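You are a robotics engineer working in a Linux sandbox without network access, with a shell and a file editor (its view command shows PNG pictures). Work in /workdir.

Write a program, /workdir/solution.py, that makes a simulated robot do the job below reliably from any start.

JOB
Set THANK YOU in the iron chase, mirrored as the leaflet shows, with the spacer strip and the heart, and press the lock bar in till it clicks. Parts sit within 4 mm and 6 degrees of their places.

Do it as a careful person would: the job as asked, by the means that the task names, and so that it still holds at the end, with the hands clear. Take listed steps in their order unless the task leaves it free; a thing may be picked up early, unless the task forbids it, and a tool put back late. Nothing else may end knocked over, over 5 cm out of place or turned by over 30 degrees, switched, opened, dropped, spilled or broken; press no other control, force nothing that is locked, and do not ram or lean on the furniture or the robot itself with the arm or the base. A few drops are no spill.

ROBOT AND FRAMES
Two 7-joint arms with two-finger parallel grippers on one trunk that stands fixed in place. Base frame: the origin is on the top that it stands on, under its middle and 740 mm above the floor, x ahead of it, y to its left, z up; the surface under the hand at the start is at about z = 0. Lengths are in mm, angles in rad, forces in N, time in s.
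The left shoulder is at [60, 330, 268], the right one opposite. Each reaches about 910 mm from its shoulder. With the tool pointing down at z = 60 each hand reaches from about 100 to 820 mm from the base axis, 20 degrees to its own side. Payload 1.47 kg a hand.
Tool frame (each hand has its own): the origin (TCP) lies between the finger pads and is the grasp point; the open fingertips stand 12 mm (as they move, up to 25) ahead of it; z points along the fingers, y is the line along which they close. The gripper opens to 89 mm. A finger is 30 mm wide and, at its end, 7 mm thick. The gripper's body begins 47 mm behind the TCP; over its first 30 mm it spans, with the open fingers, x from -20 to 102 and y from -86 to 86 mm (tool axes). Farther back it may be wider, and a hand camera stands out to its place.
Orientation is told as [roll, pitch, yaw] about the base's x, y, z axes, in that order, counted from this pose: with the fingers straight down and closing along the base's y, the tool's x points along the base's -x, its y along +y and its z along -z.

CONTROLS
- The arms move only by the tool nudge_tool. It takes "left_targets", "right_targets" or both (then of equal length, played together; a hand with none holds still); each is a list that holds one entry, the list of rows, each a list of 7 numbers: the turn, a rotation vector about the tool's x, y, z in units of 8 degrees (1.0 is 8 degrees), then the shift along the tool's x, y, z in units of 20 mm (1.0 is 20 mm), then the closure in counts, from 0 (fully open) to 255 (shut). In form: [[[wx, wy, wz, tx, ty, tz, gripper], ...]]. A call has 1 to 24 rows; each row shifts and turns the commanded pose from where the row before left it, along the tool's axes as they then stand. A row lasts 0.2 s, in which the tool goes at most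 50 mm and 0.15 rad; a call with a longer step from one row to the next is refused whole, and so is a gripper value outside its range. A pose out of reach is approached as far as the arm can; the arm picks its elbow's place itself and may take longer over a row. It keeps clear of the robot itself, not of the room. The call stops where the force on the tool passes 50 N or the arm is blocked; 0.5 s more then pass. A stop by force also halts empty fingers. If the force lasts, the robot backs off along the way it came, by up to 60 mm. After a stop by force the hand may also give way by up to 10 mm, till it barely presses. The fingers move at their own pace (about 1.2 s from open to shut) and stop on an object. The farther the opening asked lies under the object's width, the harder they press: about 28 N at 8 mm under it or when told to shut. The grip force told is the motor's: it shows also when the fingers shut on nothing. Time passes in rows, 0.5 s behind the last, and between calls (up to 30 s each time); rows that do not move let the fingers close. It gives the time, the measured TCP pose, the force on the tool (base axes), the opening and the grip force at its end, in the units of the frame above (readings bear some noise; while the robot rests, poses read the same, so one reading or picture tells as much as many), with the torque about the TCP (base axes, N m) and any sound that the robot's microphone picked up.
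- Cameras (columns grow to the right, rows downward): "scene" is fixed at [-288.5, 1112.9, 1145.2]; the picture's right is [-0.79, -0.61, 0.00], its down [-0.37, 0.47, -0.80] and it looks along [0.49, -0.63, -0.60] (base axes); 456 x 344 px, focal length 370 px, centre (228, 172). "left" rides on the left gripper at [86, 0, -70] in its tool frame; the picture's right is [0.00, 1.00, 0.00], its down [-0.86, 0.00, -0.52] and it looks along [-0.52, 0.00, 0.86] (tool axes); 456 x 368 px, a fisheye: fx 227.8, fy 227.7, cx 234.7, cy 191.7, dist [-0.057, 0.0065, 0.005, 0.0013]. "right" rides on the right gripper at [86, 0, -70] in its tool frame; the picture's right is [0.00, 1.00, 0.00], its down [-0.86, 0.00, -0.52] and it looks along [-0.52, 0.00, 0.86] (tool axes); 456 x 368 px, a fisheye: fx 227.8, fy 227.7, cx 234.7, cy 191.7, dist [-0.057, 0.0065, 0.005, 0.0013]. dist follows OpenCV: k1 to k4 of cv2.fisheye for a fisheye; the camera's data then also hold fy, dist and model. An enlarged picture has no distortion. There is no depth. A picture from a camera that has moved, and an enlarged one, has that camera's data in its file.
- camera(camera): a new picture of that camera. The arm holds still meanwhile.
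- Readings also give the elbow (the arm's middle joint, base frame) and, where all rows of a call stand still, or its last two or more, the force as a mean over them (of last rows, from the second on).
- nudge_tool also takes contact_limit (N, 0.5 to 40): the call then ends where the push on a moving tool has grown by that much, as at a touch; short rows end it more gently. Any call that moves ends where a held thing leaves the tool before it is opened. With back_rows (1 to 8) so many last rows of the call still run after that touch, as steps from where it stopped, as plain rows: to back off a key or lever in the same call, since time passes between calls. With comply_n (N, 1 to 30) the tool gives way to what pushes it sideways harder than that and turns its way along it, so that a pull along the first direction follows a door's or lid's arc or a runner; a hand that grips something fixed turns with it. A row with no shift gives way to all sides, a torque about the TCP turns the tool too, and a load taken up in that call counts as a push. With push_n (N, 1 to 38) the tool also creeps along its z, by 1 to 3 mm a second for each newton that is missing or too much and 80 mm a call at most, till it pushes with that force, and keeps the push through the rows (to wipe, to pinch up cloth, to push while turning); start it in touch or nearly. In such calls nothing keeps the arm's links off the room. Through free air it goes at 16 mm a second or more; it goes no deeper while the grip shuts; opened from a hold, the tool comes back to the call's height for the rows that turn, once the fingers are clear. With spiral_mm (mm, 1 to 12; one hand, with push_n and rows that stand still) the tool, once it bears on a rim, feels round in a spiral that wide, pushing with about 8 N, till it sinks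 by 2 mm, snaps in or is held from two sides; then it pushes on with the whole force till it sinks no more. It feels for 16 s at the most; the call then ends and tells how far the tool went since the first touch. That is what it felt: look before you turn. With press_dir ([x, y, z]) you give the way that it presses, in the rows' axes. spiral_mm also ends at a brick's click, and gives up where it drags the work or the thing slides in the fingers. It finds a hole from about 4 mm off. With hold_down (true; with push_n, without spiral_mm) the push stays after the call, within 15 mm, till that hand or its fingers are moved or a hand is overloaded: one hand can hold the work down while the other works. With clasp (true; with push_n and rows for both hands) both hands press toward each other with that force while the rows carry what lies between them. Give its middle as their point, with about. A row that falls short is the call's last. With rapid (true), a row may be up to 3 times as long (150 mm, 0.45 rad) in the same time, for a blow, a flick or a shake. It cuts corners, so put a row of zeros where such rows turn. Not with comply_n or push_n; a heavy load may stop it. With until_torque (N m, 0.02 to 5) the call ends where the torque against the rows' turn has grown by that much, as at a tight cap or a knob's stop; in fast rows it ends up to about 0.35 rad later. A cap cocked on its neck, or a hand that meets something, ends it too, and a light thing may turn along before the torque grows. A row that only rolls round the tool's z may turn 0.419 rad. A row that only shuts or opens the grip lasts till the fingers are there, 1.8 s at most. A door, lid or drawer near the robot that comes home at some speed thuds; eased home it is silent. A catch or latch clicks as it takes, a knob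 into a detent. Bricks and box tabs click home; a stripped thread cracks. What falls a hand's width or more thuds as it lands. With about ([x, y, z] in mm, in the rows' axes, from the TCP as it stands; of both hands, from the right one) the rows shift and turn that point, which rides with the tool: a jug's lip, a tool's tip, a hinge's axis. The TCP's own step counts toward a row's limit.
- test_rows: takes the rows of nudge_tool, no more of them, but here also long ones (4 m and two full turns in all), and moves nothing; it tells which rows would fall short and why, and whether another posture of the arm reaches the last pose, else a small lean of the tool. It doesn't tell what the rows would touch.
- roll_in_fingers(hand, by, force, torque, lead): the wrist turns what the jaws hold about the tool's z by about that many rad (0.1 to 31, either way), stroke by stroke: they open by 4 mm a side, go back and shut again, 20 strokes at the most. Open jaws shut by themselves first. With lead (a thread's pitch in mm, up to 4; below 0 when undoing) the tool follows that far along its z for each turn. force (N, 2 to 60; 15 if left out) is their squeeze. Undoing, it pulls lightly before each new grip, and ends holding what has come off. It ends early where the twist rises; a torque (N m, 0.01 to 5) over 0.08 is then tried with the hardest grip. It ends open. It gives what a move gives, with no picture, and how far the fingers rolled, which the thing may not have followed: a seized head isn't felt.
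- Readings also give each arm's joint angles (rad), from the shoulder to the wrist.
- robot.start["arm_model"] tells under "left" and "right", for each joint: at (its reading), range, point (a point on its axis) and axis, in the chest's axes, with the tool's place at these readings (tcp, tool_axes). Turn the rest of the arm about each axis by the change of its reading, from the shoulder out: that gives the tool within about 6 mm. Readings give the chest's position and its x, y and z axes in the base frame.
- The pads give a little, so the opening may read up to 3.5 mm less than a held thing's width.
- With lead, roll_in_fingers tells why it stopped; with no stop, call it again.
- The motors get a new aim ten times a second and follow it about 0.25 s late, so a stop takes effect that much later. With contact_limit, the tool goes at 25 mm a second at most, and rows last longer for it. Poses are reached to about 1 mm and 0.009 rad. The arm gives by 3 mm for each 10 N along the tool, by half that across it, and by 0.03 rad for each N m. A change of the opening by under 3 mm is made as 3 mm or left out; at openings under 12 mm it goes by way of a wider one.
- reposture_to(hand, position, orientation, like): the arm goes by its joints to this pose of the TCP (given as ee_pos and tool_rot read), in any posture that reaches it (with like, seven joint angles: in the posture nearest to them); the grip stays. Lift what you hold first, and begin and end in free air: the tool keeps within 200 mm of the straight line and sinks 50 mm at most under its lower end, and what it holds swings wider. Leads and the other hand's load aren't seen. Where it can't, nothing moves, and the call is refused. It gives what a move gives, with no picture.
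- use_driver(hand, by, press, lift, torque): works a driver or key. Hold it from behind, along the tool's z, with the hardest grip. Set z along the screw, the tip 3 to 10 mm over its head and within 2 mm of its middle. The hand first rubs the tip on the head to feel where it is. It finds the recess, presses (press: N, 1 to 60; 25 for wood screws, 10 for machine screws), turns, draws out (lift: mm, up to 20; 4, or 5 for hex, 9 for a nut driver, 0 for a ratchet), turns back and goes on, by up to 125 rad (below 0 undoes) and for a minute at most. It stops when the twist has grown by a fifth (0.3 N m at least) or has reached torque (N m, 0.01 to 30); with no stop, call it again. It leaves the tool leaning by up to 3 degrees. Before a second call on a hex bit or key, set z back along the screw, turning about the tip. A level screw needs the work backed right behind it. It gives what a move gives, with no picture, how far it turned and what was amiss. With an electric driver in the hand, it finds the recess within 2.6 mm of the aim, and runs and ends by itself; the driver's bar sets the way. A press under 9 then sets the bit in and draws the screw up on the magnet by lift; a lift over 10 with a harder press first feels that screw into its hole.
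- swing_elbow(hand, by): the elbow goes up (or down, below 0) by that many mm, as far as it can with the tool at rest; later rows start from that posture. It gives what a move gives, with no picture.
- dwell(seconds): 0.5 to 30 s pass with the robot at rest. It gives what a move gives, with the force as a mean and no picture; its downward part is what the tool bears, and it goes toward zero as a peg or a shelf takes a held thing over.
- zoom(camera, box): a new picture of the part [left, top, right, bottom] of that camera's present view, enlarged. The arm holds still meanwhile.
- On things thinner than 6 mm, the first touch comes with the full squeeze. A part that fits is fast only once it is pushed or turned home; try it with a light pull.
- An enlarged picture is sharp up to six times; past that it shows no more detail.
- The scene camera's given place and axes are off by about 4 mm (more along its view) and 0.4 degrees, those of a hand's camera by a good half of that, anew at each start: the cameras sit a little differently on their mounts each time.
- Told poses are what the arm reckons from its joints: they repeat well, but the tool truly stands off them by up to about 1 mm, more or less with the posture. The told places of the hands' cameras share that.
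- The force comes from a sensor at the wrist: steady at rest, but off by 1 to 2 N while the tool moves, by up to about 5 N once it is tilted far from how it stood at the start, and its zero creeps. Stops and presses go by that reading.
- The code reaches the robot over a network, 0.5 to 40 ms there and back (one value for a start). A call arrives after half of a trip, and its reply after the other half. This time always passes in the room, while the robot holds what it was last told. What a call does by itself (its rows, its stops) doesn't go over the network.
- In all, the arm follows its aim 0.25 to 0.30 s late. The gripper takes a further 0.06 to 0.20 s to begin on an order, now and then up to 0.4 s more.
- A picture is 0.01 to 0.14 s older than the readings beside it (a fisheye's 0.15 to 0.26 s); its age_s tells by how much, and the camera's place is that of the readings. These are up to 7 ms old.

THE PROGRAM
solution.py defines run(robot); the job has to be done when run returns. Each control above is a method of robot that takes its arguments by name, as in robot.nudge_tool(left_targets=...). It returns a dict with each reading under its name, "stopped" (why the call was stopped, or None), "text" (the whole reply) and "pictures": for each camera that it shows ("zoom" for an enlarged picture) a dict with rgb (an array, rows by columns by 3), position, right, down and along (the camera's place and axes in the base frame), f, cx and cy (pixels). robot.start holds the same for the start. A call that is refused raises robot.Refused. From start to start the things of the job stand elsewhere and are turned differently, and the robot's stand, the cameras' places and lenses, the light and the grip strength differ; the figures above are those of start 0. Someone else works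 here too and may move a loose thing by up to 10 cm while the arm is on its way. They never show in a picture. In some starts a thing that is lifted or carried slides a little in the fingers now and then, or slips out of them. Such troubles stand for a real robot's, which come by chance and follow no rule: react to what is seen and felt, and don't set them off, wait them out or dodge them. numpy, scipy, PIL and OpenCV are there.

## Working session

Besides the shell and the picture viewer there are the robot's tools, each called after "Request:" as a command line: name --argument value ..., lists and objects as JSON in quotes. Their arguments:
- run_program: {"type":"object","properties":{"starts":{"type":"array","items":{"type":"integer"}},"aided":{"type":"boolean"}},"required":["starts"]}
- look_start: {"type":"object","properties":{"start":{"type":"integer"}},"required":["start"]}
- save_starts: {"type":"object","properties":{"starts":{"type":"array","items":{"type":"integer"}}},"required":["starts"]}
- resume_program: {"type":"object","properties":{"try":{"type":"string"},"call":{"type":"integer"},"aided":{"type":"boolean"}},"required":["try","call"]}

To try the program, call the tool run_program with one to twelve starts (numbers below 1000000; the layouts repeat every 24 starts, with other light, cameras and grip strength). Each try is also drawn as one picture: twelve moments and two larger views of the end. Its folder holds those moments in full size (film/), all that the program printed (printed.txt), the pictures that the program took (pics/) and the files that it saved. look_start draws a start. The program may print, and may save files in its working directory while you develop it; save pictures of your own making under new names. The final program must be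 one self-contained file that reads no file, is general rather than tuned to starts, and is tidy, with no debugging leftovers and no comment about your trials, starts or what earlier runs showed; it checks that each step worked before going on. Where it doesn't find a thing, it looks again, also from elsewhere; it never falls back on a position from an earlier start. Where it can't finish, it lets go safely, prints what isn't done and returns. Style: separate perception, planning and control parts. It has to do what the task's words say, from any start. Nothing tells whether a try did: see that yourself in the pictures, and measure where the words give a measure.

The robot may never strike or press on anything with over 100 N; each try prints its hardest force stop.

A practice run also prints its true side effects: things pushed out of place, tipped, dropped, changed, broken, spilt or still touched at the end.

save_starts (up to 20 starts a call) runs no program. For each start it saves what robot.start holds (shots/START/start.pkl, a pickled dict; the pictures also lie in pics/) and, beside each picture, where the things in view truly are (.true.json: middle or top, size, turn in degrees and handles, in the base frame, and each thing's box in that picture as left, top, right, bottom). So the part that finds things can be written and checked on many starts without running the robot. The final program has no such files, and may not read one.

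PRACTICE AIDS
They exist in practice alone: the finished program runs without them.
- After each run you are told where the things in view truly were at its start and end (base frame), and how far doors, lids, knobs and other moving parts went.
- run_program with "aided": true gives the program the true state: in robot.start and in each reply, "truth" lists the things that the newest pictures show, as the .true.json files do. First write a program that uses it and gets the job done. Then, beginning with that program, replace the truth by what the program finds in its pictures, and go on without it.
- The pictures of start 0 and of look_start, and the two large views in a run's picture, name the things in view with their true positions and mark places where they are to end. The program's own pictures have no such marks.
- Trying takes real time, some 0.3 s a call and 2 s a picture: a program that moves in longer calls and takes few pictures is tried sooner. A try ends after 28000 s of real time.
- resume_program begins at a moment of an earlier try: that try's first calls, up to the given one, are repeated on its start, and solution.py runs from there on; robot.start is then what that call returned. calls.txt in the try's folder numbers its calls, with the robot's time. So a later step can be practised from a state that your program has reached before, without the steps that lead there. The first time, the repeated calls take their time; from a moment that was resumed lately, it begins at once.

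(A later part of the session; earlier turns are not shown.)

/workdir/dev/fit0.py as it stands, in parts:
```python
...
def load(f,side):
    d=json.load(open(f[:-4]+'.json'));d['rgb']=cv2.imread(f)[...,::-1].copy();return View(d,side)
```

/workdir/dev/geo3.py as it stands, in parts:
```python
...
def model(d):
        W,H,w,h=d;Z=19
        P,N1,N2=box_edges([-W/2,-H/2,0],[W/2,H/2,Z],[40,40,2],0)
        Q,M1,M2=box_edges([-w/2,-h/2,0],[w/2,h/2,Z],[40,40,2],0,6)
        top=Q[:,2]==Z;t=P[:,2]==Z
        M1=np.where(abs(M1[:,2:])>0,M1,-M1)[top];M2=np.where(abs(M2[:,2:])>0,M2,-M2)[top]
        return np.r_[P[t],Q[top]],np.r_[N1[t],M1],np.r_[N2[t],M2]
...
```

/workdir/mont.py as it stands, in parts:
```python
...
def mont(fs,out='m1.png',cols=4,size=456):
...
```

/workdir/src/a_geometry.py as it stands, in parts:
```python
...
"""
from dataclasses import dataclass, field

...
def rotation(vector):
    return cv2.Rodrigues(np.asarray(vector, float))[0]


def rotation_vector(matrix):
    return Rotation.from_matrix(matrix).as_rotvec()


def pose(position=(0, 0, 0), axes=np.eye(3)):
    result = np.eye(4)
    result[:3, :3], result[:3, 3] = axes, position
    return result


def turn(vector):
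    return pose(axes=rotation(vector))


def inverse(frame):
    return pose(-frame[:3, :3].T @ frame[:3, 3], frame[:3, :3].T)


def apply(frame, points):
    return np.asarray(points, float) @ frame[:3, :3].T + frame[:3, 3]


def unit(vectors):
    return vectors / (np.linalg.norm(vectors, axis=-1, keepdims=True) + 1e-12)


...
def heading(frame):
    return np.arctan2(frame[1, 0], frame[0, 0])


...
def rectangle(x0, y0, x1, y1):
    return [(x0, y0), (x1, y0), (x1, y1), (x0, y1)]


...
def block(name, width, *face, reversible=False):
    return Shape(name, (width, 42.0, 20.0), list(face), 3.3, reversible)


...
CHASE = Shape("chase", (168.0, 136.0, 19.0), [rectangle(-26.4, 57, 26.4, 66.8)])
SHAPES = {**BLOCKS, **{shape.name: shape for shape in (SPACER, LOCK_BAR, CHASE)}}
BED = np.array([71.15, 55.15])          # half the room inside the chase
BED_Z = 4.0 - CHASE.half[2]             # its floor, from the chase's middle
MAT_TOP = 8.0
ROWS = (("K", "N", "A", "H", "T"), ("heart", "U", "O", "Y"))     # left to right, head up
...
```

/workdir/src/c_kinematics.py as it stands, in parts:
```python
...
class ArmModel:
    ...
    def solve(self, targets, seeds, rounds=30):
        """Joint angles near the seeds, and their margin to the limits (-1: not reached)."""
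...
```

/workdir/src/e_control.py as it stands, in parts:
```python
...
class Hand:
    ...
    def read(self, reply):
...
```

```bash
cd /workdir; cat src/c_kinematics.py src/e_control.py; tail -60 solution.py; cat dev/fit0.py
```

```text
# =============================================================================
# Planning
# =============================================================================

class ArmModel:
    """Kinematics of one arm, for many postures at once."""

    def __init__(self, description, chest):
        axes, shift = np.eye(3), np.zeros(3)
        self.points, self.axes = [], []
        for angle, point, axis in zip(description["at"], np.array(description["point"]),
                                      np.array(description["axis"])):
            self.points.append(axes @ point + shift + chest)
            self.axes.append(np.round(axes @ axis))
            undo = rotation(-angle * unit(axis))
            shift, axes = axes @ (point - undo @ point) + shift, axes @ undo
        self.tcp = axes @ description["tcp"] + shift + chest
        self.tool_axes = np.round(axes @ np.array(description["tool_axes"]).T)
        limits = np.array(description["range"])
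        self.middle, self.half_range = limits.mean(1), (limits[:, 1] - limits[:, 0]) / 2
        self.base = self.points[0][:2]
        self.sense = self.axes[0][2]

    def forward(self, joints):
        """TCP positions and axes, and the joints' points and axes."""
        frame = np.tile(np.eye(3), (len(joints), 1, 1))
        at = np.tile(self.points[0], (len(joints), 1))
        points, axes = [], []
        for i, axis in enumerate(self.axes):
            at = at + frame @ (self.points[i] - self.points[max(i - 1, 0)])
            points.append(at)
            axes.append(frame @ axis)
            cross, angle = np.cross(np.eye(3), axis), joints[:, i, None, None]
            frame = frame @ (np.eye(3) + np.sin(angle) * cross
                             + (1 - np.cos(angle)) * (cross @ cross))
        return (at + frame @ (self.tcp - self.points[6]), frame @ self.tool_axes,
                np.stack(points, 1), np.stack(axes, 1))

    def solve(self, targets, seeds, rounds=30):
        """Joint angles near the seeds, and their margin to the limits (-1: not reached)."""
        joints = np.array(seeds, float)
        for i in range(rounds):
            position, frame, points, axes = self.forward(joints)
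            error = np.c_[(targets[:, :3, 3] - position) / 300,
                          rotation_vector(targets[:, :3, :3] @ frame.transpose(0, 2, 1))]
            transposed = np.concatenate([np.cross(axes, position[:, None] - points) / 300, axes], 2)
            jacobian = transposed.transpose(0, 2, 1)
            margin = self.half_range - abs(joints - self.middle)
            ease = -np.sign(joints - self.middle) * np.clip(0.25 - margin, 0, 0.15)
            ease *= i < rounds - 5
            rest = error[..., None] - jacobian @ ease[..., None]
            step = ease + (transposed @ np.linalg.solve(jacobian @ transposed + 5e-4 * np.eye(6),
                                                        rest))[..., 0]
            joints += step * np.minimum(1, 0.35 / (abs(step).max(1, keepdims=True) + 1e-9))
        reached = (abs(error).max(1) < 2e-3) & (points[:, 3, 2] > 330)
        return joints, np.where(reached, margin.min(1), -1.0)

    def polar(self, position):
        offset = np.asarray(position)[..., :2] - self.base
        return np.hypot(offset[..., 0], offset[..., 1]), np.arctan2(offset[..., 1], offset[..., 0])

    def seeds(self, targets, tuck):
        """Rough postures: plain (tuck 0), or with the hand tucked under the forearm (1, -1)."""
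        azimuth = self.polar(targets[:, :3, 3])[1]
        yaw = np.arctan2(-targets[:, 0, 1], targets[:, 1, 1])
        if tuck:
            seed = np.array([1.1 * tuck, -0.25, -0.9 * tuck, 2.8, 2.7 * tuck, -0.5, 0.55 * tuck])
        else:
            seed = np.array([0, 0, 0, 2.0, 0, 1.0, np.pi])
        seeds = np.tile(seed, (len(targets), 1))
        seeds[:, 0] += self.sense * azimuth
        seeds[:, 6] = wrap(seeds[:, 6] + self.sense * (azimuth - yaw))
        return seeds

    def postures(self, targets):
        """The best posture for each target, and its cost (infinite: out of reach)."""
        targets = np.array(targets)
        best, costs = np.zeros((len(targets), 7)), np.full(len(targets), np.inf)
        radius = self.polar(targets[:, :3, 3])[0]
        for tuck in (0, 1, -1):
            rows = np.flatnonzero((costs > 2) & (radius < (300 if tuck else 860)))
            if not len(rows):
                continue
            joints, margin = self.solve(targets[rows], self.seeds(targets[rows], tuck))
            cost = 2.0 * abs(tuck) + 12 * np.clip(0.25 - margin, 0, 1)
            cost += 3 * np.clip(0.7 - joints[:, 3], 0, 1)
            if not tuck:
                cost += 2 * np.clip(abs(joints[:, 2]) - 0.3, 0, 2)
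                cost += 3 * np.clip(abs(joints[:, 6]) - 2.6, 0, 1)
            cost[(margin < 0.1) | (joints[:, 3] < 0.4)] = np.inf
            better = cost < costs[rows]
            best[rows[better]], costs[rows[better]] = joints[better], cost[better]
        return best, costs


def tuck_of(joints):
    return int(np.sign(joints[4])) if abs(joints[4]) > 1.9 and joints[5] < 0 else 0


# =============================================================================
# Control
# =============================================================================

class Trouble(Exception):
    """A step did not work out; the caller may look again and repeat it."""


class Hand:
    """One arm with its gripper and camera."""

    def __init__(self, robot, side):
        self.robot, self.side = robot, side
        self.model = ArmModel(robot.start["arm_model"][side],
                              np.array(robot.start["chest position"]))
        self.mount_error = np.eye(4)
        self.read(robot.start)
        self.aim = self.pose.copy()
        self.closure = 0.0

    def read(self, reply):
        side = self.side
        self.reply = reply
        self.pose = pose(reply[side + "_ee_pos"],
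                         Rotation.from_euler("xyz", reply[side + "_tool_rot"]).as_matrix()
                         @ TOOL_DOWN)
        self.joints = np.array(reply[side + "_joint angles"])
        self.force = np.array(reply[side + "_wrist_force"])
        self.opening = reply[side + "_width"]

    def rows(self, waypoints, step=45.0):
        rows, last = [], self.aim
        for waypoint in waypoints:
            shift, spin = waypoint[:3, 3] - last[:3, 3], rotation_vector(
                last[:3, :3].T @ waypoint[:3, :3])
            count = int(max(np.linalg.norm(shift) / step, np.linalg.norm(spin) / 0.14)) + 1
            for k in range(count):
                axes = last[:3, :3] @ rotation(spin * k / count)
                row = [*spin / count / np.radians(8), *axes.T @ shift / count / 20, self.closure]
                rows.append([float(value) for value in row])
            last = waypoint
        return rows

    def nudge(self, rows, **options):
        self.read(self.robot.nudge_tool(**{self.side + "_targets": [rows]}, **options))
        return not self.reply["stopped"] and "out of reach" not in self.reply["text"]

    def follow(self, waypoints, step=45.0, **options):
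        """Moves through the waypoints in straight lines; tells whether it got to the last."""
        rows = self.rows(waypoints, step)
        arrived = all(self.nudge(rows[i:i + 24], **options) for i in range(0, len(rows), 24))
        shift, angle = distance(self.pose, waypoints[-1])
        self.aim = (waypoints[-1] if arrived and shift < 1.0 and angle < 0.008 else self.pose).copy()
        return arrived and shift < 6 and angle < 0.05

    def reposture(self, target, joints):
        orientation = Rotation.from_matrix(target[:3, :3] @ TOOL_DOWN).as_euler("xyz")
        try:
            self.read(self.robot.reposture_to(hand=self.side, position=target[:3, 3].tolist(),
                                              orientation=orientation.tolist(),
                                              like=[float(angle) for angle in joints]))
        except self.robot.Refused:
            return False
        arrived = distance(self.pose, target)[0] < 4
        self.aim = (target if arrived else self.pose).copy()
        return arrived

    def set_opening(self, opening):
        self.closure = float(np.clip((FULLY_OPEN - opening) / 0.35, 0, 255))
        self.nudge([[0, 0, 0, 0, 0, 0, self.closure]])
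                row = [*spin / count / np.radians(8), *axes.T @ shift / count / 20, self.closure]
                rows.append([float(value) for value in row])
            last = waypoint
        return rows

    def nudge(self, rows, **options):
        self.read(self.robot.nudge_tool(**{self.side + "_targets": [rows]}, **options))
        return not self.reply["stopped"] and "out of reach" not in self.reply["text"]

    def follow(self, waypoints, step=45.0, **options):
        """Moves through the waypoints in straight lines; tells whether it got to the last."""
        rows = self.rows(waypoints, step)
        arrived = all(self.nudge(rows[i:i + 24], **options) for i in range(0, len(rows), 24))
        shift, angle = distance(self.pose, waypoints[-1])
        self.aim = (waypoints[-1] if arrived and shift < 1.0 and angle < 0.008 else self.pose).copy()
        return arrived and shift < 6 and angle < 0.05

    def reposture(self, target, joints):
        orientation = Rotation.from_matrix(target[:3, :3] @ TOOL_DOWN).as_euler("xyz")
        try:
            self.read(self.robot.reposture_to(hand=self.side, position=target[:3, 3].tolist(),
                                              orientation=orientation.tolist(),
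                                              like=[float(angle) for angle in joints]))
        except self.robot.Refused:
            return False
        arrived = distance(self.pose, target)[0] < 4
        self.aim = (target if arrived else self.pose).copy()
        return arrived

    def set_opening(self, opening):
        self.closure = float(np.clip((FULLY_OPEN - opening) / 0.35, 0, 255))
        self.nudge([[0, 0, 0, 0, 0, 0, self.closure]])
import pickle
def fish(cam,T,P):
    q=apply(inverse(T),P);r=np.hypot(q[:,0],q[:,1])+1e-9;t=np.arctan2(r,q[:,2]);k=cam['dist'];td=t*(1+k[0]*t**2+k[1]*t**4+k[2]*t**6+k[3]*t**8)
    return np.c_[cam['cx']+cam['f']*td*q[:,0]/r,cam['cy']+cam['fy']*td*q[:,1]/r]
def zoom(h,P):
    u=fish(h.robot.start['pictures'][h.side],h.pose@CAMERA_IN_TOOL,P);lo=np.maximum(u.min(0),0);hi=np.minimum(u.max(0),[456,368])
    return h.robot.zoom(camera=h.side,box=[*lo.tolist(),*hi.tolist()])
def go(h,T):
    q,c=h.model.postures([T]);ok=h.reposture(T,q[0]);ok or print("FAIL",h.side);return ok
def run(robot):
    H=[Hand(robot,'left'),Hand(robot,'right')];LOG=[];TR={}
    for h in H: h.follow([pose(np.r_[h.pose[:2,3],400],h.pose[:3,:3])])
    park=lambda h:tool_pose([150,np.sign(h.model.base[1])*620,380],np.pi+np.sign(h.model.base[1])*1.27)
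    for h in H+H:
        if distance(h.pose,park(h))[0]>5: go(h,park(h))
    for h in H:
        s=np.sign(h.model.base[1])
        for y in (495*s,165*s):
            T=tool_pose([0,0,0],np.pi,.12);T[:3,3]=np.array([400,y,470])-T[:3,:3]@CAMERA_IN_TOOL[:3,3]
            go(h,T);o=robot.camera(camera=h.side);st=dict(side=h.side,tool=h.pose,native=o['pictures'][h.side],tiles=[])
            for x0,x1 in ((30,320),(300,600)):
                for y0,y1 in ((-270,10),(-10,270)):
                    o=zoom(h,[[a,y+b,20] for a in np.linspace(x0,x1,3) for b in np.linspace(y0,y1,3)]);st['tiles'].append(o['pictures']['zoom'])
                    TR.update({t['name']:t for t in o.get('truth',[])})
            LOG.append(st)
        o=zoom(h,apply(h.pose,[[x,y,z] for x in(-18,18) for y in(-58,58) for z in(-10,16)]));st['fingers']=o['pictures']['zoom'];st['opening']=h.opening
        go(h,park(h))
    pickle.dump((LOG,TR),open('log.pkl','wb'))
import numpy as np, cv2, pickle
from scipy.optimize import least_squares
np.set_printoptions(precision=2,suppress=True,linewidth=160)
def rot(v): return cv2.Rodrigues(np.asarray(v,float))[0]
def pose(R,t):
    T=np.eye(4);T[:3,:3]=R;T[:3,3]=t;return T
def delta(x): return pose(rot(np.array(x[3:6])/100),x[:3])
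class View:
    def __init__(s,p,side):
        s.side=side;s.rgb=p['rgb'];A=np.c_[p['right'],p['down'],p['along']];u,_,v=np.linalg.svd(A)
        s.T=pose(u@v,p['position']);s.f=p['f'];s.c=np.array([p['cx'],p['cy']])-.5
        s.im=np.sqrt(cv2.GaussianBlur(s.rgb.astype(np.float32),(0,0),.6)+4)
def box_edges(lo,hi,step,r,margin=2):
    P=[];N1=[];N2=[];E=np.eye(3);lo=np.array(lo,float);hi=np.array(hi,float)
    for a in range(3):
        b,c=(a+1)%3,(a+2)%3
        n=step[a]
        for sb in(-1,1):
            for sc in(-1,1):
                p=np.zeros((n,3));p[:,a]=np.linspace(lo[a]+margin,hi[a]-margin,n);p[:,b]=(hi if sb>0 else lo)[b];p[:,c]=(hi if sc>0 else lo)[c]
                P.append(p);N1.append(np.tile(E[b]*sb,(n,1)));N2.append(np.tile(E[c]*sc,(n,1)))
    return np.vstack(P),np.vstack(N1),np.vstack(N2)
def contour(P,N1,N2,eye,r):
    v=eye-P;v/=np.linalg.norm(v,axis=1)[:,None];a=(v*N1).sum(1);b=(v*N2).sum(1);t=np.cross(N1,N2)
    m=np.cross(t,v);m/=np.linalg.norm(m,axis=1)[:,None];m*=np.sign((m*(N1+N2)).sum(1))[:,None]
    both=(a>0)&(b>0);m[both]=(N1+N2)[both]/2**.5
    return P-r*(N1+N2)+r*m,t,(np.maximum(a,b)>0.05)&(np.minimum(abs(a),abs(b))>.04),both
def hidden(P,eye,boxes):
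    d=eye-P;h=np.zeros(len(P),bool)
    for lo,hi in boxes:
        a=(np.array(lo)+.5-P)/d;b=(np.array(hi)-.5-P)/d
        n=np.minimum(a,b).max(1);f=np.maximum(a,b).min(1);h|=(n<f)&(f>0)
    return h
def project(V,C,P):
    q=(P-C[:3,3])@C[:3,:3];return q[:,:2]/q[:,2:]*V.f+V.c
def search(V,uv,tg,rng):
    n=np.c_[-tg[:,1],tg[:,0]];s=np.arange(-rng-1,rng+1.01,.5)
    pr=0
    for k in(-2,0,2):
        g=(uv[:,None]+n[:,None]*s[None,:,None]+tg[:,None]*k).astype(np.float32)
        pr=pr+cv2.remap(V.im,g[...,0],g[...,1],cv2.INTER_LINEAR,borderMode=cv2.BORDER_REPLICATE)/3
    g=np.linalg.norm(pr[:,2:]-pr[:,:-2],axis=2);s=s[1:-1]
    i=np.clip((g*np.exp(-.5*(s/rng)**2)).argmax(1),1,len(s)-2);j=np.arange(len(i))
    a,b,c=g[j,i-1],g[j,i],g[j,i+1];ok=(b>=a)&(b>=c)&(b>.25)
    o=s[i]+.5*np.clip(.5*(a-c)/(a-2*b+c-1e-9),-1,1)
    return uv+n*o[:,None],n,ok&(uv>3).all(1)&(uv<452).all(1),b
def draw(V,C,P,ok=None,k=2):
    im=cv2.resize(V.rgb[...,::-1],None,fx=k,fy=k,interpolation=cv2.INTER_CUBIC)
    for u in project(V,C,P): cv2.circle(im,tuple(np.round((u+.5)*k-.5).astype(int)),1,(0,0,255),-1)
    return im
import json
def load(f,side):
    d=json.load(open(f[:-4]+'.json'));d['rgb']=cv2.imread(f)[...,::-1].copy();return View(d,side)
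```

View /workdir/start0/pics/000_scene.png

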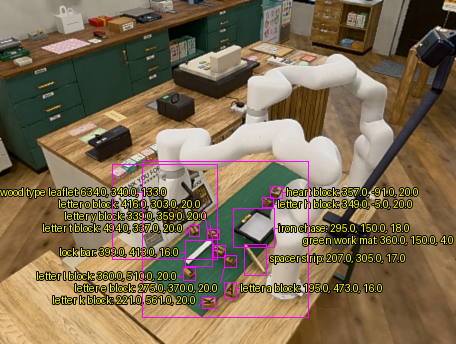

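```bash
cd /workdir; cat summ.py; cat mont.py; head -40 summ.txt; python3 -c "
import pickle
L,T=pickle.load(open('runs/010_start26/log.pkl','rb'))
print(T.keys());print(list(T.values())[2]); print(L[0]['native'].keys()); print([(t['f'],t['cx'],t['cy']) for t in L[0]['tiles']])
"
```

```text
import json,glob,pickle
def things(s):
    th={}
    for c in ['scene','left','right']:
        for t in json.load(open(f'shots/{s}/pics/000_{c}.true.json'))['things']:
            th[t['name']]=t
    return th
if __name__=='__main__':
  for s in range(24):
    th=things(s)
    d=pickle.load(open(f'shots/{s}/start.pkl','rb'))
    print('---',s,[int(v) for v in d['left_ee_pos']],[int(v) for v in d['right_ee_pos']])
    o=[]
    for n,t in sorted(th.items()):
        n=n.replace('letter ','').replace(' block','')[:6]
        if 'size' not in t: o.append(str(t)); continue
        o.append(f"{n}({t['centre'][0]:.0f},{t['centre'][1]:.0f},{t['centre'][2]:.0f} y{t['yaw']:.0f}"+(f" T{t['tilt']})" if t['tilt'] else ")"))
    print(' '.join(o))
import cv2,numpy as np,glob,sys
def mont(fs,out='m1.png',cols=4,size=456):
    ims=[]
    for x in fs:
        im=cv2.imread(x) if isinstance(x,str) else x
        s=size/max(im.shape[:2]);im=cv2.resize(im,None,fx=s,fy=s,interpolation=cv2.INTER_AREA if s<1 else cv2.INTER_CUBIC)
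        c=np.zeros((size,size,3),np.uint8);c[:im.shape[0],:im.shape[1]]=im[:size,:size]
        if isinstance(x,str): cv2.putText(c,x.split('/')[-1][:-4],(3,14),0,.5,(0,255,255),1)
        ims.append(c)
    while len(ims)%cols: ims.append(ims[0]*0)
    cv2.imwrite(out,np.vstack([np.hstack(ims[i:i+cols]) for i in range(0,len(ims),cols)]))
if __name__=='__main__':
    mont(sys.argv[3:],cols=int(sys.argv[1]),size=int(sys.argv[2]))
--- 0 [388.9, 509.4, 324.9] [385.9, 67.5, 344.7] [-0.1, 0.2, 268.0]
   green wo [360, 150, 4] [920, 300, 8] -90 0 [0, 8] 
   heart [357, -91, 20] [54, 42, 23] -75 0 [8, 31] 
   iron cha [295, 150, 18] [168, 136, 19] -90 0 [8, 27] 
   a [195, 473, 16] [30, 42, 23] -158 14 [0, 33] 
   e [275, 370, 20] [24, 42, 23] -86 0 [8, 31] 
   h [349, -5, 20] [28, 42, 23] -102 0 [8, 31] 
   k [221, 561, 20] [26, 42, 23] 134 0 [8, 31] 
   l [360, 510, 20] [22, 42, 23] -100 0 [8, 31] 
   n [137, 35, 12] [29, 42, 23] -172 0 [0, 23] 
   o [416, 303, 20] [30, 42, 23] -75 0 [8, 31] 
   t [494, 337, 20] [27, 42, 23] -112 0 [8, 31] 
   u [238, -94, 20] [28, 42, 23] -6 0 [8, 31] 
   y [339, 359, 20] [28, 42, 23] -84 0 [8, 31] 
   lock bar [399, 413, 16] [138, 16, 21] 89 90 [8, 24] 
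   spacer s [207, 305, 17] [140, 9, 18] 158 7 [0, 34] 
   wood typ [634, 340, 133] [420, 193, 265] -90 0 [0, 265] 
--- 1 [375.6, 524.4, 296.2] [383.6, 78.0, 309.0] [-0.0, 0.1, 267.9]
   green wo [310, 200, 4] [920, 300, 8] -90 0 [0, 8] 
   heart [312, -87, 20] [54, 42, 23] -62 0 [8, 31] 
   iron cha [190, 101, 18] [168, 136, 19] -7 0 [8, 27] 
   a [447, 300, 20] [30, 42, 23] -145 0 [8, 31] 
   e [225, 420, 20] [24, 42, 23] -86 0 [8, 31] 
   h [375, 117, 20] [28, 42, 23] 157 0 [8, 31] 
   k [314, 624, 20] [26, 42, 23] -139 0 [8, 31] 
   l [310, 560, 20] [22, 42, 23] -100 0 [8, 31] 
   n [89, 226, 12] [29, 42, 23] -163 0 [0, 23] 
   o [447, 566, 20] [30, 42, 23] -71 0 [8, 31] 
   t [152, 613, 18] [27, 42, 23] -155 19 [0, 35] 
   u [147, -174, 17] [28, 42, 23] 138 14 [0, 34] 
   y [226, 585, 20] [28, 42, 23] 157 0 [8, 31] 
   lock bar [447, 456, 16] [138, 16, 21] 100 90 [8, 24] 
   spacer s [381, 225, 17] [140, 9, 18] 104 0 [8, 26] 
   wood typ [584, 390, 133] [420, 193, 265] -90 0 [0, 265] 
--- 2 [349.8, 537.0, 357.2] [461.5, 33.3, 316.2] [0.1, -0.0, 268.1]
   green wo [360, 150, 4] [920, 300, 8] -90 0 [0, 8] 
   heart [486, 19, 20] [54, 42, 23] -134 0 [8, 31] 
   iron cha [207, 140, 17] [168, 136, 19] -95 6 [0, 34] 
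   a [200, 338, 17] [30, 42, 23] -43 15 [0, 35] 
   e [275, 370, 20] [24, 42, 23] -86 0 [8, 31] 
dict_keys(['iron chase', 'letter t block', 'letter h block', 'letter a block', 'letter n block', 'letter k block', 'letter y block', 'letter o block', 'letter u block', 'heart block', 'spacer strip', 'lock bar', 'letter l block', 'letter e block', 'green work mat'])
{'name': 'letter h block', 'centre': [359.0, -22.0, 20.0], 'size': [28.0, 42.0, 23.0], 'yaw': 124.0, 'tilt': 0, 'foot_top_z': [8.0, 31.0]}
dict_keys(['position', 'right', 'down', 'along', 'f', 'cx', 'cy', 'fy', 'dist', 'model', 'age_s', 'rgb'])
[(713.4, 16.4, 217.0), (714.1, 439.7, 217.2), (389.4, 56.6, 527.0), (386.8, 399.4, 524.9)]
```

```bash
cd /workdir; cat > dev/t1.py <<'E'
import pickle,glob,sys,cv2
sys.path.insert(0,'.')
from mont import mont
ims=[]
for f in sorted(glob.glob('runs/0[01][09]_start*/log.pkl'))[:4]:
    L,T=pickle.load(open(f,'rb'))
    for st in L:
        if 'fingers' in st: ims.append(st['fingers']['rgb'][...,::-1].copy()); print(st['fingers']['f'],st['opening'])
for n in (113,117,122,126): ims.append(cv2.imread(f'runs/007_start0/pics/{n}_zoom.png'))
mont(ims,cols=4,size=400)
E
python3 dev/t1.py
```

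```text
315.8 88.8
315.8 88.8
315.8 88.9
315.8 88.9
315.8 88.9
315.8 88.9
315.8 88.8
315.8 88.8
```

View /workdir/m1.png

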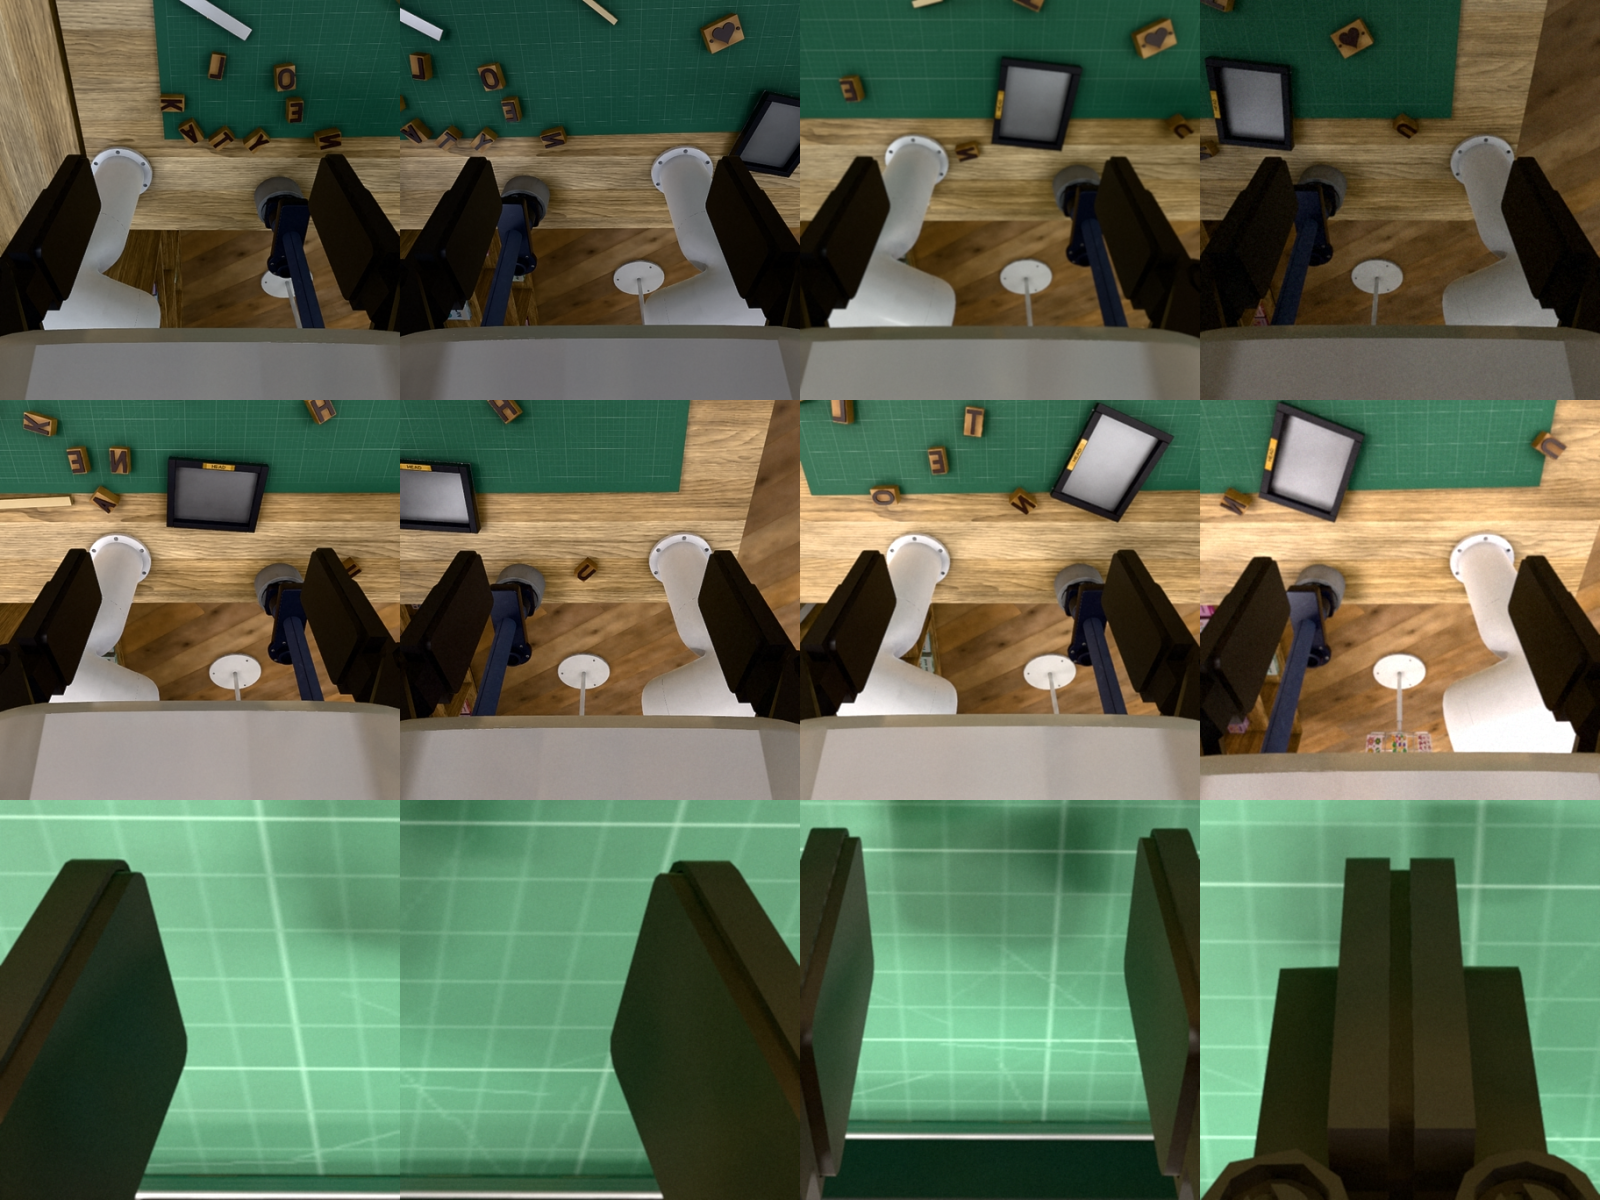

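```bash
cd /workdir; cat > src/b1_fitting.py <<'E'


# =============================================================================
# Perception
# =============================================================================

class View:
    """An undistorted picture and the pose of the camera that took it."""

    def __init__(self, picture, mount_error=np.eye(4)):
        left, _, right = np.linalg.svd(np.c_[picture["right"], picture["down"], picture["along"]])
        self.frame = pose(picture["position"], left @ right) @ mount_error
        self.eye = self.frame[:3, 3]
        self.focal = picture["f"]
        self.centre = np.array([picture["cx"], picture["cy"]]) - 0.5
        self.rgb = np.asarray(picture["rgb"], np.float32)
        self.tones = np.sqrt(cv2.GaussianBlur(self.rgb, (0, 0), 0.8) + 4)

    def project(self, points):
        local = (points - self.eye) @ self.frame[:3, :3]
        return local[..., :2] / np.maximum(local[..., 2:], 1.0) * self.focal + self.centre

    def shows(self, pixels, border=2):
        return ((pixels > border) & (pixels < np.array(self.rgb.shape[1::-1]) - 1 - border)).all(-1)

    def pixels_per_mm(self, point):
        return self.focal / max((point - self.eye) @ self.frame[:3, 2], 1.0)


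def sample(image, pixels):
    return cv2.remap(image, pixels.astype(np.float32), None, cv2.INTER_LINEAR,
                     borderMode=cv2.BORDER_REPLICATE)


@dataclass
class Edges:
    """Points on a model's visible edges, each with the edge's direction.

    Where `polar` is set, the picture gets brighter toward the right of that direction.
    """
    points: np.ndarray
    tangents: np.ndarray
    polar: np.ndarray

    def __add__(self, other):
        return Edges(np.r_[self.points, other.points], np.r_[self.tangents, other.tangents],
                     np.r_[self.polar, other.polar])

    def __getitem__(self, chosen):
        return Edges(self.points[chosen], self.tangents[chosen], self.polar[chosen])


def line_edges(lines, spacing, margin=0.0, polar=False):
    points, tangents = [np.zeros((0, 3))], [np.zeros((0, 3))]
    for start, end in np.array(lines, float):
        length = np.linalg.norm(end - start)
        count = max(int((length - 2 * margin) / spacing), 1)
        along = length / 2 + (np.arange(count) - (count - 1) / 2) * spacing
        tangents.append(np.tile(unit(end - start), (count, 1)))
        points.append(start + along[:, None] * tangents[-1])
    points = np.vstack(points)
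    return Edges(points, np.vstack(tangents), np.full(len(points), polar))


def outline_edges(outlines, height, spacing, margin=0.0, polar=False):
    return line_edges([((*a, height), (*b, height)) for outline in outlines
                       for a, b in zip(outline, np.roll(outline, -1, 0))], spacing, margin, polar)


def box_edges(half, eye, bevel):
    """The edges of a bevelled box, as they appear from the eye."""
    edges = line_edges([], 1)
    for axis in range(3):
        along = np.eye(3)[axis]
        for first, second in ((1, 1), (1, -1), (-1, 1), (-1, -1)):
            a, b = first * np.roll(along, 1), second * np.roll(along, 2)
            middle = (a + b) * half
            sight = unit(eye - middle)
            facing = np.array([sight @ a, sight @ b])
            if facing.max() < 0.06:
                continue
            bulge = unit(a + b) if facing.min() > 0 else unit(np.cross(along, sight))
            middle = middle + bevel * (bulge * np.sign(bulge @ (a + b)) - a - b)
            edges += line_edges([(middle - along * half, middle + along * half)],
                                min(half[axis] / 6, 5.0), 1.5)
    return edges


@cache
def face_picture(shape, per_mm=8):
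    """The shape's face from above, head up: 1 on the glyph, 0 beside it."""
    width, length = np.ceil(2 * shape.half[:2] * per_mm).astype(int)
    corners = [np.round(16 * per_mm * (shape.half[:2] + outline * (1, -1)) - 8).astype(np.int32)
               for outline in shape.face]
    return cv2.fillPoly(np.zeros((length, width), np.uint8), corners, 1, shift=4).astype(np.float32)


def on_glyph(shape, points):
    pixels = 8 * (shape.half[:2] + points[None, :, :2] * (1, -1))
    return sample(face_picture(shape), pixels)[0] > 0.5


@cache
def face_edges(shape):
    return outline_edges(shape.face, shape.half[2], 2.0 if shape.relief else 4.0, 0.3,
                         polar=shape is not CHASE)


def glyph_edges(shape, eye):
    """Where the dark, raised glyph borders on the bright body of its block."""
    edges = face_edges(shape)
    outward = np.cross(edges.tangents, Z)
    sight = eye - edges.points
    rise = shape.relief * sight / sight[:, 2:]
    wall_shows = (outward * sight).sum(1) > 0
    behind = edges.points + 0.7 * outward + np.where(wall_shows[:, None], rise, -rise)
    clear = ~on_glyph(shape, behind) & (abs(behind[:, :2]) < shape.half[:2] - 0.3).all(1)
    points = edges.points + np.outer(~wall_shows, shape.relief * Z)
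    return Edges(points, edges.tangents, edges.polar)[clear]


@cache
def rim_edges():
    outer, inner = CHASE.half[:2] - RIM_BEVEL, BED + RIM_BEVEL
    return outline_edges([np.array(rectangle(*-half, *half)) for half in (outer, inner)],
                         CHASE.half[2], 4.0, 3.0)


def visible_edges(shape, eye):
    if shape is CHASE:
        return rim_edges() + face_edges(CHASE)
    edges = box_edges(shape.half, eye, 0.8)
    if shape.face and unit(eye - shape.half[2] * Z)[2] > 0.25:
        edges += glyph_edges(shape, eye) if shape.relief else face_edges(shape)
        if shape.relief:
            sight = eye - edges.points
            shadowed = np.zeros(len(sight), bool)
            for height in shape.half[2] + np.array([0.0, 0.5, 1.0]) * shape.relief:
                ahead = np.maximum(height - edges.points[:, 2:], 0) / sight[:, 2:]
                shadowed |= on_glyph(shape, edges.points + ahead * sight)
            edges = edges[edges.polar | ~shadowed]
    return edges


def hidden(points, eye, boxes):
    """Which of the points lie behind one of the boxes, each a pose and half its size."""
    result = np.zeros(len(points), bool)
    for frame, half in boxes:
        start = apply(inverse(frame), points)
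        ray = apply(inverse(frame), eye) - start + 1e-9
        low, high = (-half - start) / ray, (half - start) / ray
        enter, leave = np.minimum(low, high).max(1), np.maximum(low, high).min(1)
        result |= (enter < leave) & (leave > 0) & (enter < 1)
    return result


def find_edges(view, edges, frame, reach):
    """Searches across each edge; gives the edge's normal, the offset in pixels and the contrast."""
    points = apply(frame, edges.points)
    pixels = view.project(points)
    along = unit(view.project(points + edges.tangents @ frame[:3, :3].T) - pixels)
    across = np.c_[-along[:, 1], along[:, 0]]
    step = max(reach / 12, 0.5)
    offsets = np.arange(-np.ceil(reach / step) - 2, np.ceil(reach / step) + 2.5) * step
    line = pixels[:, None] + across[:, None] * offsets[:, None]
    profile = sum(sample(view.tones, line + k * along[:, None]) for k in (-2.5, 0, 2.5)) / 3
    slope = profile[:, 4:] - profile[:, :-4] if step < 0.6 else profile[:, 3:-1] - profile[:, 1:-3]
    contrast = np.where(edges.polar[:, None], slope @ np.array([0.8, 0.55, 0.2]),
                        np.linalg.norm(slope, axis=2))
    offsets = offsets[2:-2]
    peak = (contrast[:, 1:-1] >= contrast[:, :-2]) & (contrast[:, 1:-1] >= contrast[:, 2:])
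    best = (peak * contrast[:, 1:-1] * np.exp(-(offsets[1:-1] / reach) ** 2)).argmax(1)
    rows = np.arange(len(best))
    before, top, after = (contrast[rows, best + k] for k in range(3))
    offset = offsets[best + 1] + step * np.clip(
        0.5 * (before - after) / (before - 2 * top + after - 1e-9), -1, 1)
    return across, offset, top * (peak[rows, best] & view.shows(pixels))


@dataclass
class Fit:
    frame: np.ndarray
    score: float        # the share of the model's edges that the pictures confirm
    count: int = 0      # how many edge points were in view


def fit_edges(views, model, guess, reaches, slack=(10.0, 10.0, 10.0, 0.5, 0.5, 0.5), boxes=()):
    """Moves a model, within about `slack` of the guess, onto the edges in the pictures.

    `model` gives the edges for an eye in the model's frame; `reaches` are the search
    widths in mm, round by round; `boxes` may hide parts of it.
    """
    frame, stiffness = guess.copy(), np.diag(1 / np.square(slack))
    confirmed = np.zeros(0)
    for round_, reach in enumerate(reaches):
        if round_ % 3 == 0:
            seen = []
            for view in views:
                edges = model(apply(inverse(frame), view.eye))
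                points = apply(frame, edges.points)
                edges = edges[view.shows(view.project(points)) & ~hidden(points, view.eye, boxes)]
                if len(edges.points) > 3:
                    seen.append((view, edges))
            if not seen:
                return Fit(guess, 0.0)
        slopes, errors, weights, confirmed = [], [], [], []
        for view, edges in seen:
            scale = view.pixels_per_mm(frame[:3, 3])
            width = max(reach * scale, 1.5)
            across, offset, contrast = find_edges(view, edges, frame, width)
            points = apply(frame, edges.points)
            pixels = view.project(points)
            gradient = np.stack([((view.project(points + 0.1 * axis) - pixels) * across).sum(1)
                                 for axis in frame[:3, :3].T], 1) / 0.1
            slopes.append(np.c_[gradient, np.cross(edges.points, gradient)] / width)
            errors.append(offset / width)
            weights.append(np.clip(contrast / 0.7 - 0.2, 0, 1) * (1 + edges.polar))
            confirmed.append(np.clip(contrast / 0.4 - 0.3, 0, 1)
                             * np.exp(-(offset / max(0.5 * scale, 1.0)) ** 2))
        slopes, errors, weights = np.vstack(slopes), np.hstack(errors), np.hstack(weights)
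        drift = inverse(guess) @ frame
        drift = np.r_[drift[:3, 3], rotation_vector(drift[:3, :3])]
        step = np.zeros(6)
        for _ in range(4):
            weighted = slopes.T * weights / (1 + ((errors - slopes @ step) / 0.35) ** 2)
            step = np.linalg.solve(weighted @ slopes + stiffness,
                                   weighted @ errors - stiffness @ drift)
        frame = frame @ pose(step[:3], rotation(step[3:]))
    confirmed = np.hstack(confirmed)
    return Fit(frame, confirmed.mean(), len(confirmed))


def fit_shape(views, shape, guess, reach=2.5, **options):
    reaches = [*np.geomspace(reach, 0.6, 7), 0.6, 0.6]
    return fit_edges(views, lambda eye: visible_edges(shape, eye), guess, reaches, **options)
E
sed -i 's/^from dataclasses import dataclass, field/from dataclasses import dataclass, field\nfrom functools import cache/; s/^MAT_TOP = 8.0/RIM_BEVEL = 0.3\nMAT_TOP = 8.0/' src/a_geometry.py
cat > dev/lib.py <<'E'
import glob,pickle,sys,time,os,json
sys.path.insert(0,'/workdir')
from mont import mont
for f in sorted(glob.glob('/workdir/src/*.py')): exec(compile(open(f).read(),f,'exec'))
np.set_printoptions(precision=2,suppress=True,linewidth=170)
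def short(n):
    n=n.replace('letter ','').replace(' block','').replace('iron ','').replace(' strip','')
    return n.upper() if len(n)==1 else n
def draw(view,edges,frame,k=2,im=None,col=None):
    if im is None: im=cv2.resize(view.rgb.astype(np.uint8)[...,::-1].copy(),None,fx=k,fy=k,interpolation=cv2.INTER_CUBIC)
    if len(edges.points):
      for u,p in zip(view.project(apply(frame,edges.points)),edges.polar): cv2.circle(im,tuple(np.round((u+.5)*k-.5).astype(int).tolist()),max(1,k//2),col or((0,255,255) if p else (255,0,255)),-1)
    return im
def drawfit(view,shape,frame,k=2,im=None,boxes=(),col=None):
    e=visible_edges(shape,apply(inverse(frame),view.eye));e=e[~hidden(apply(frame,e.points),view.eye,boxes)]
    return draw(view,e,frame,k,im,col)
def truepose(t,shape):
    c=np.array(t['centre'])-[0,0,shape.relief/2]
    return pose(c,rotation(np.radians(t['yaw'])*Z))
def show(F):
    return f"({F[0,3]:.1f},{F[1,3]:.1f},{F[2,3]:.1f} y{np.degrees(heading(F)):.1f} T{np.degrees(np.arccos(np.clip(F[2,2],-1,1))):.1f})"
E
cat > dev/t2.py <<'E'
exec(open('dev/lib.py').read())
L,T=pickle.load(open('runs/006_start0/log.pkl','rb'))
print(np.load('dev/cal0.npy'))
T={short(k):v for k,v in T.items()}
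print([(l[0],l[1]) for l in L])
E
python3 dev/t2.py; grep -n "cal" dev/geo4.py | head
```

```text
[ -0.91   0.37   1.05  -0.19   0.4    0.28  -1.06   0.93  -4.93  -0.27   0.52  -0.44  -1.69   0.13  -4.5   -0.01   0.28  -0.01 167.76 136.35  18.5  143.06 111.72   2.  ]
[('chase', 'left'), ('chase', 'left'), ('chase', 'left'), ('chase', 'left'), ('chase', 'left'), ('chase', 'left'), ('letter t block', 'left'), ('letter t block', 'left'), ('letter t block', 'left'), ('letter a block', 'left'), ('letter a block', 'left'), ('letter k block', 'left'), ('letter k block', 'left'), ('letter k block', 'left'), ('letter y block', 'left'), ('letter y block', 'left'), ('letter y block', 'left'), ('letter o block', 'left'), ('letter o block', 'left'), ('letter o block', 'left'), ('lock bar', 'left'), ('lock bar', 'left'), ('lock bar', 'left'), ('letter l block', 'left'), ('letter l block', 'left'), ('letter l block', 'left'), ('letter e block', 'left'), ('letter e block', 'left'), ('chase', 'right'), ('chase', 'right'), ('chase', 'right'), ('chase', 'right'), ('chase', 'right'), ('chase', 'right'), ('letter h block', 'right'), ('letter h block', 'right'), ('letter h block', 'right'), ('letter n block', 'right'), ('letter n block', 'right'), ('letter n block', 'right'), ('letter u block', 'right'), ('letter u block', 'right'), ('letter u block', 'right'), ('heart block', 'right'), ('heart block', 'right'), ('heart block', 'right'), ('spacer strip', 'right')]
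3:T=pose(rot([0,0,-np.pi/2]),[295,150,8])@delta(cal)
```

```bash
cd /workdir; cat > dev/t2.py <<'E'
exec(open('dev/lib.py').read())
L,T=pickle.load(open('runs/006_start0/log.pkl','rb'))
T={short(k):v for k,v in T.items()}
ME={'left':pose([-1.06,.93,-4.93],rotation([-.0027,.0052,-.0044])),'right':pose([-1.69,.13,-4.5],rotation([0,.0028,0]))}
ims=[];seen={}
for n,side,pic,p,R in L:
    n=short(n);sh=SHAPES[n];v=View(pic,ME[side]);g=truepose(T[n],sh)
    if n=='lock bar': g=g@turn(np.pi/2*X)
    t0=time.time();f=fit_shape([v],sh,g@pose([1.5,-1,1],rotation([.03,-.03,.05])),reach=4)
    print(n,side,show(g),show(f.frame),round(f.score,2),f.count,round(time.time()-t0,3))
    if n not in seen or n=='A': ims.append(drawfit(v,sh,f.frame))
    seen[n]=1
mont(ims,cols=5,size=400)
E
python3 dev/t2.py
```

```text
chase left (295.0,150.0,18.0 y-90.0 T0.0) (295.0,150.7,19.1 y-89.9 T0.9) 0.75 294 0.02
chase left (295.0,150.0,18.0 y-90.0 T0.0) (295.2,150.8,18.5 y-89.7 T0.2) 0.84 294 0.017
chase left (295.0,150.0,18.0 y-90.0 T0.0) (294.7,151.0,19.4 y-89.7 T0.4) 0.74 294 0.014
chase left (295.0,150.0,18.0 y-90.0 T0.0) (295.7,151.1,20.4 y-89.4 T2.7) 0.65 294 0.015
chase left (295.0,150.0,18.0 y-90.0 T0.0) (295.2,149.7,20.6 y-89.5 T1.0) 0.73 294 0.012
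chase left (295.0,150.0,18.0 y-90.0 T0.0) (294.9,151.7,19.9 y-90.1 T1.5) 0.77 294 0.014
T left (494.0,337.0,18.4 y-112.0 T0.0) (493.4,336.7,19.9 y-112.2 T1.7) 0.95 95 0.015
T left (494.0,337.0,18.4 y-112.0 T0.0) (493.6,336.1,20.8 y-112.0 T0.6) 0.96 140 0.015
T left (494.0,337.0,18.4 y-112.0 T0.0) (493.9,337.9,20.5 y-111.9 T0.4) 0.94 140 0.012
A left (195.0,473.0,14.3 y-158.0 T0.0) (196.0,472.0,18.2 y-158.0 T13.4) 0.92 136 0.012
A left (195.0,473.0,14.3 y-158.0 T0.0) (194.7,473.1,17.7 y-157.5 T14.4) 0.92 132 0.013
K left (221.0,561.0,18.4 y134.0 T0.0) (220.2,560.7,20.8 y134.4 T1.0) 0.9 118 0.013
K left (221.0,561.0,18.4 y134.0 T0.0) (221.7,559.7,21.7 y134.3 T0.5) 0.93 114 0.014
K left (221.0,561.0,18.4 y134.0 T0.0) (219.9,561.1,20.9 y134.4 T0.3) 0.96 122 0.013
Y left (339.0,359.0,18.4 y-84.0 T0.0) (338.3,359.3,21.2 y-83.9 T1.4) 0.92 99 0.013
Y left (339.0,359.0,18.4 y-84.0 T0.0) (338.7,358.0,21.7 y-83.9 T0.8) 0.97 125 0.015
Y left (339.0,359.0,18.4 y-84.0 T0.0) (338.5,360.3,20.8 y-83.9 T0.5) 0.97 125 0.015
O left (416.0,303.0,18.4 y-75.0 T0.0) (415.2,303.4,22.0 y-74.7 T0.9) 0.88 106 0.014
O left (416.0,303.0,18.4 y-75.0 T0.0) (415.5,301.4,22.2 y-74.5 T1.0) 0.94 116 0.017
O left (416.0,303.0,18.4 y-75.0 T0.0) (416.2,304.2,21.1 y-74.9 T0.6) 0.95 136 0.016
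lock bar left (399.0,413.0,16.0 y89.0 T90.0) (397.7,412.7,16.5 y89.7 T93.8) 0.78 119 0.011
lock bar left (399.0,413.0,16.0 y89.0 T90.0) (398.3,412.8,17.5 y89.8 T93.9) 0.69 138 0.014
lock bar left (399.0,413.0,16.0 y89.0 T90.0) (398.3,414.5,19.4 y89.9 T89.8) 0.81 102 0.012
L left (360.0,510.0,18.4 y-100.0 T0.0) (358.8,511.5,24.1 y-100.4 T11.3) 0.69 123 0.015
L left (360.0,510.0,18.4 y-100.0 T0.0) (360.2,508.6,21.2 y-99.7 T0.9) 0.93 113 0.018
L left (360.0,510.0,18.4 y-100.0 T0.0) (359.2,510.9,20.9 y-99.7 T0.8) 0.93 111 0.016
E left (275.0,370.0,18.4 y-86.0 T0.0) (274.8,369.6,21.1 y-85.6 T0.2) 0.89 117 0.014
E left (275.0,370.0,18.4 y-86.0 T0.0) (274.4,371.0,20.7 y-85.7 T0.7) 0.84 111 0.014
chase right (295.0,150.0,18.0 y-90.0 T0.0) (295.3,149.9,18.8 y-89.9 T1.2) 0.77 294 0.015
chase right (295.0,150.0,18.0 y-90.0 T0.0) (296.2,151.2,18.7 y-89.8 T0.7) 0.87 294 0.013
chase right (295.0,150.0,18.0 y-90.0 T0.0) (296.5,150.5,19.1 y-89.7 T0.5) 0.75 294 0.017
chase right (295.0,150.0,18.0 y-90.0 T0.0) (295.2,150.8,19.9 y-89.9 T0.6) 0.78 294 0.015
chase right (295.0,150.0,18.0 y-90.0 T0.0) (296.5,149.8,19.9 y-89.5 T1.0) 0.74 294 0.014
chase right (295.0,150.0,18.0 y-90.0 T0.0) (295.9,151.8,19.8 y-90.0 T1.0) 0.8 294 0.015
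H right (349.0,-5.0,18.4 y-102.0 T0.0) (349.3,-4.4,19.8 y-102.1 T0.2) 0.98 124 0.014
H right (349.0,-5.0,18.4 y-102.0 T0.0) (350.9,-4.8,20.8 y-101.9 T0.7) 0.95 142 0.013
H right (349.0,-5.0,18.4 y-102.0 T0.0) (349.0,-4.4,20.3 y-102.0 T0.5) 0.96 124 0.011
N right (137.0,35.0,10.3 y-172.0 T0.0) (137.3,36.1,13.0 y-172.0 T2.6) 0.92 133 0.014
N right (137.0,35.0,10.3 y-172.0 T0.0) (138.6,35.9,11.7 y-172.0 T0.8) 0.93 127 0.016
N right (137.0,35.0,10.3 y-172.0 T0.0) (137.3,35.5,12.0 y-172.1 T0.6) 0.96 128 0.018
U right (238.0,-94.0,18.4 y-6.0 T0.0) (238.2,-93.3,21.1 y-6.1 T0.8) 0.98 110 0.016
U right (238.0,-94.0,18.4 y-6.0 T0.0) (239.8,-93.7,20.8 y-5.9 T0.2) 0.95 127 0.024
U right (238.0,-94.0,18.4 y-6.0 T0.0) (237.8,-93.6,20.4 y-5.9 T0.2) 0.94 128 0.018
heart right (357.0,-91.0,18.4 y-75.0 T0.0) (356.9,-90.6,21.1 y-74.9 T3.1) 0.91 98 0.021
heart right (357.0,-91.0,18.4 y-75.0 T0.0) (359.0,-91.3,20.7 y-74.6 T0.7) 0.92 146 0.026
heart right (357.0,-91.0,18.4 y-75.0 T0.0) (357.2,-90.5,19.8 y-74.9 T0.5) 0.89 146 0.024
spacer right (207.0,305.0,17.0 y158.0 T0.0) (211.5,305.5,29.2 y159.6 T9.3) 0.45 98 0.021
```

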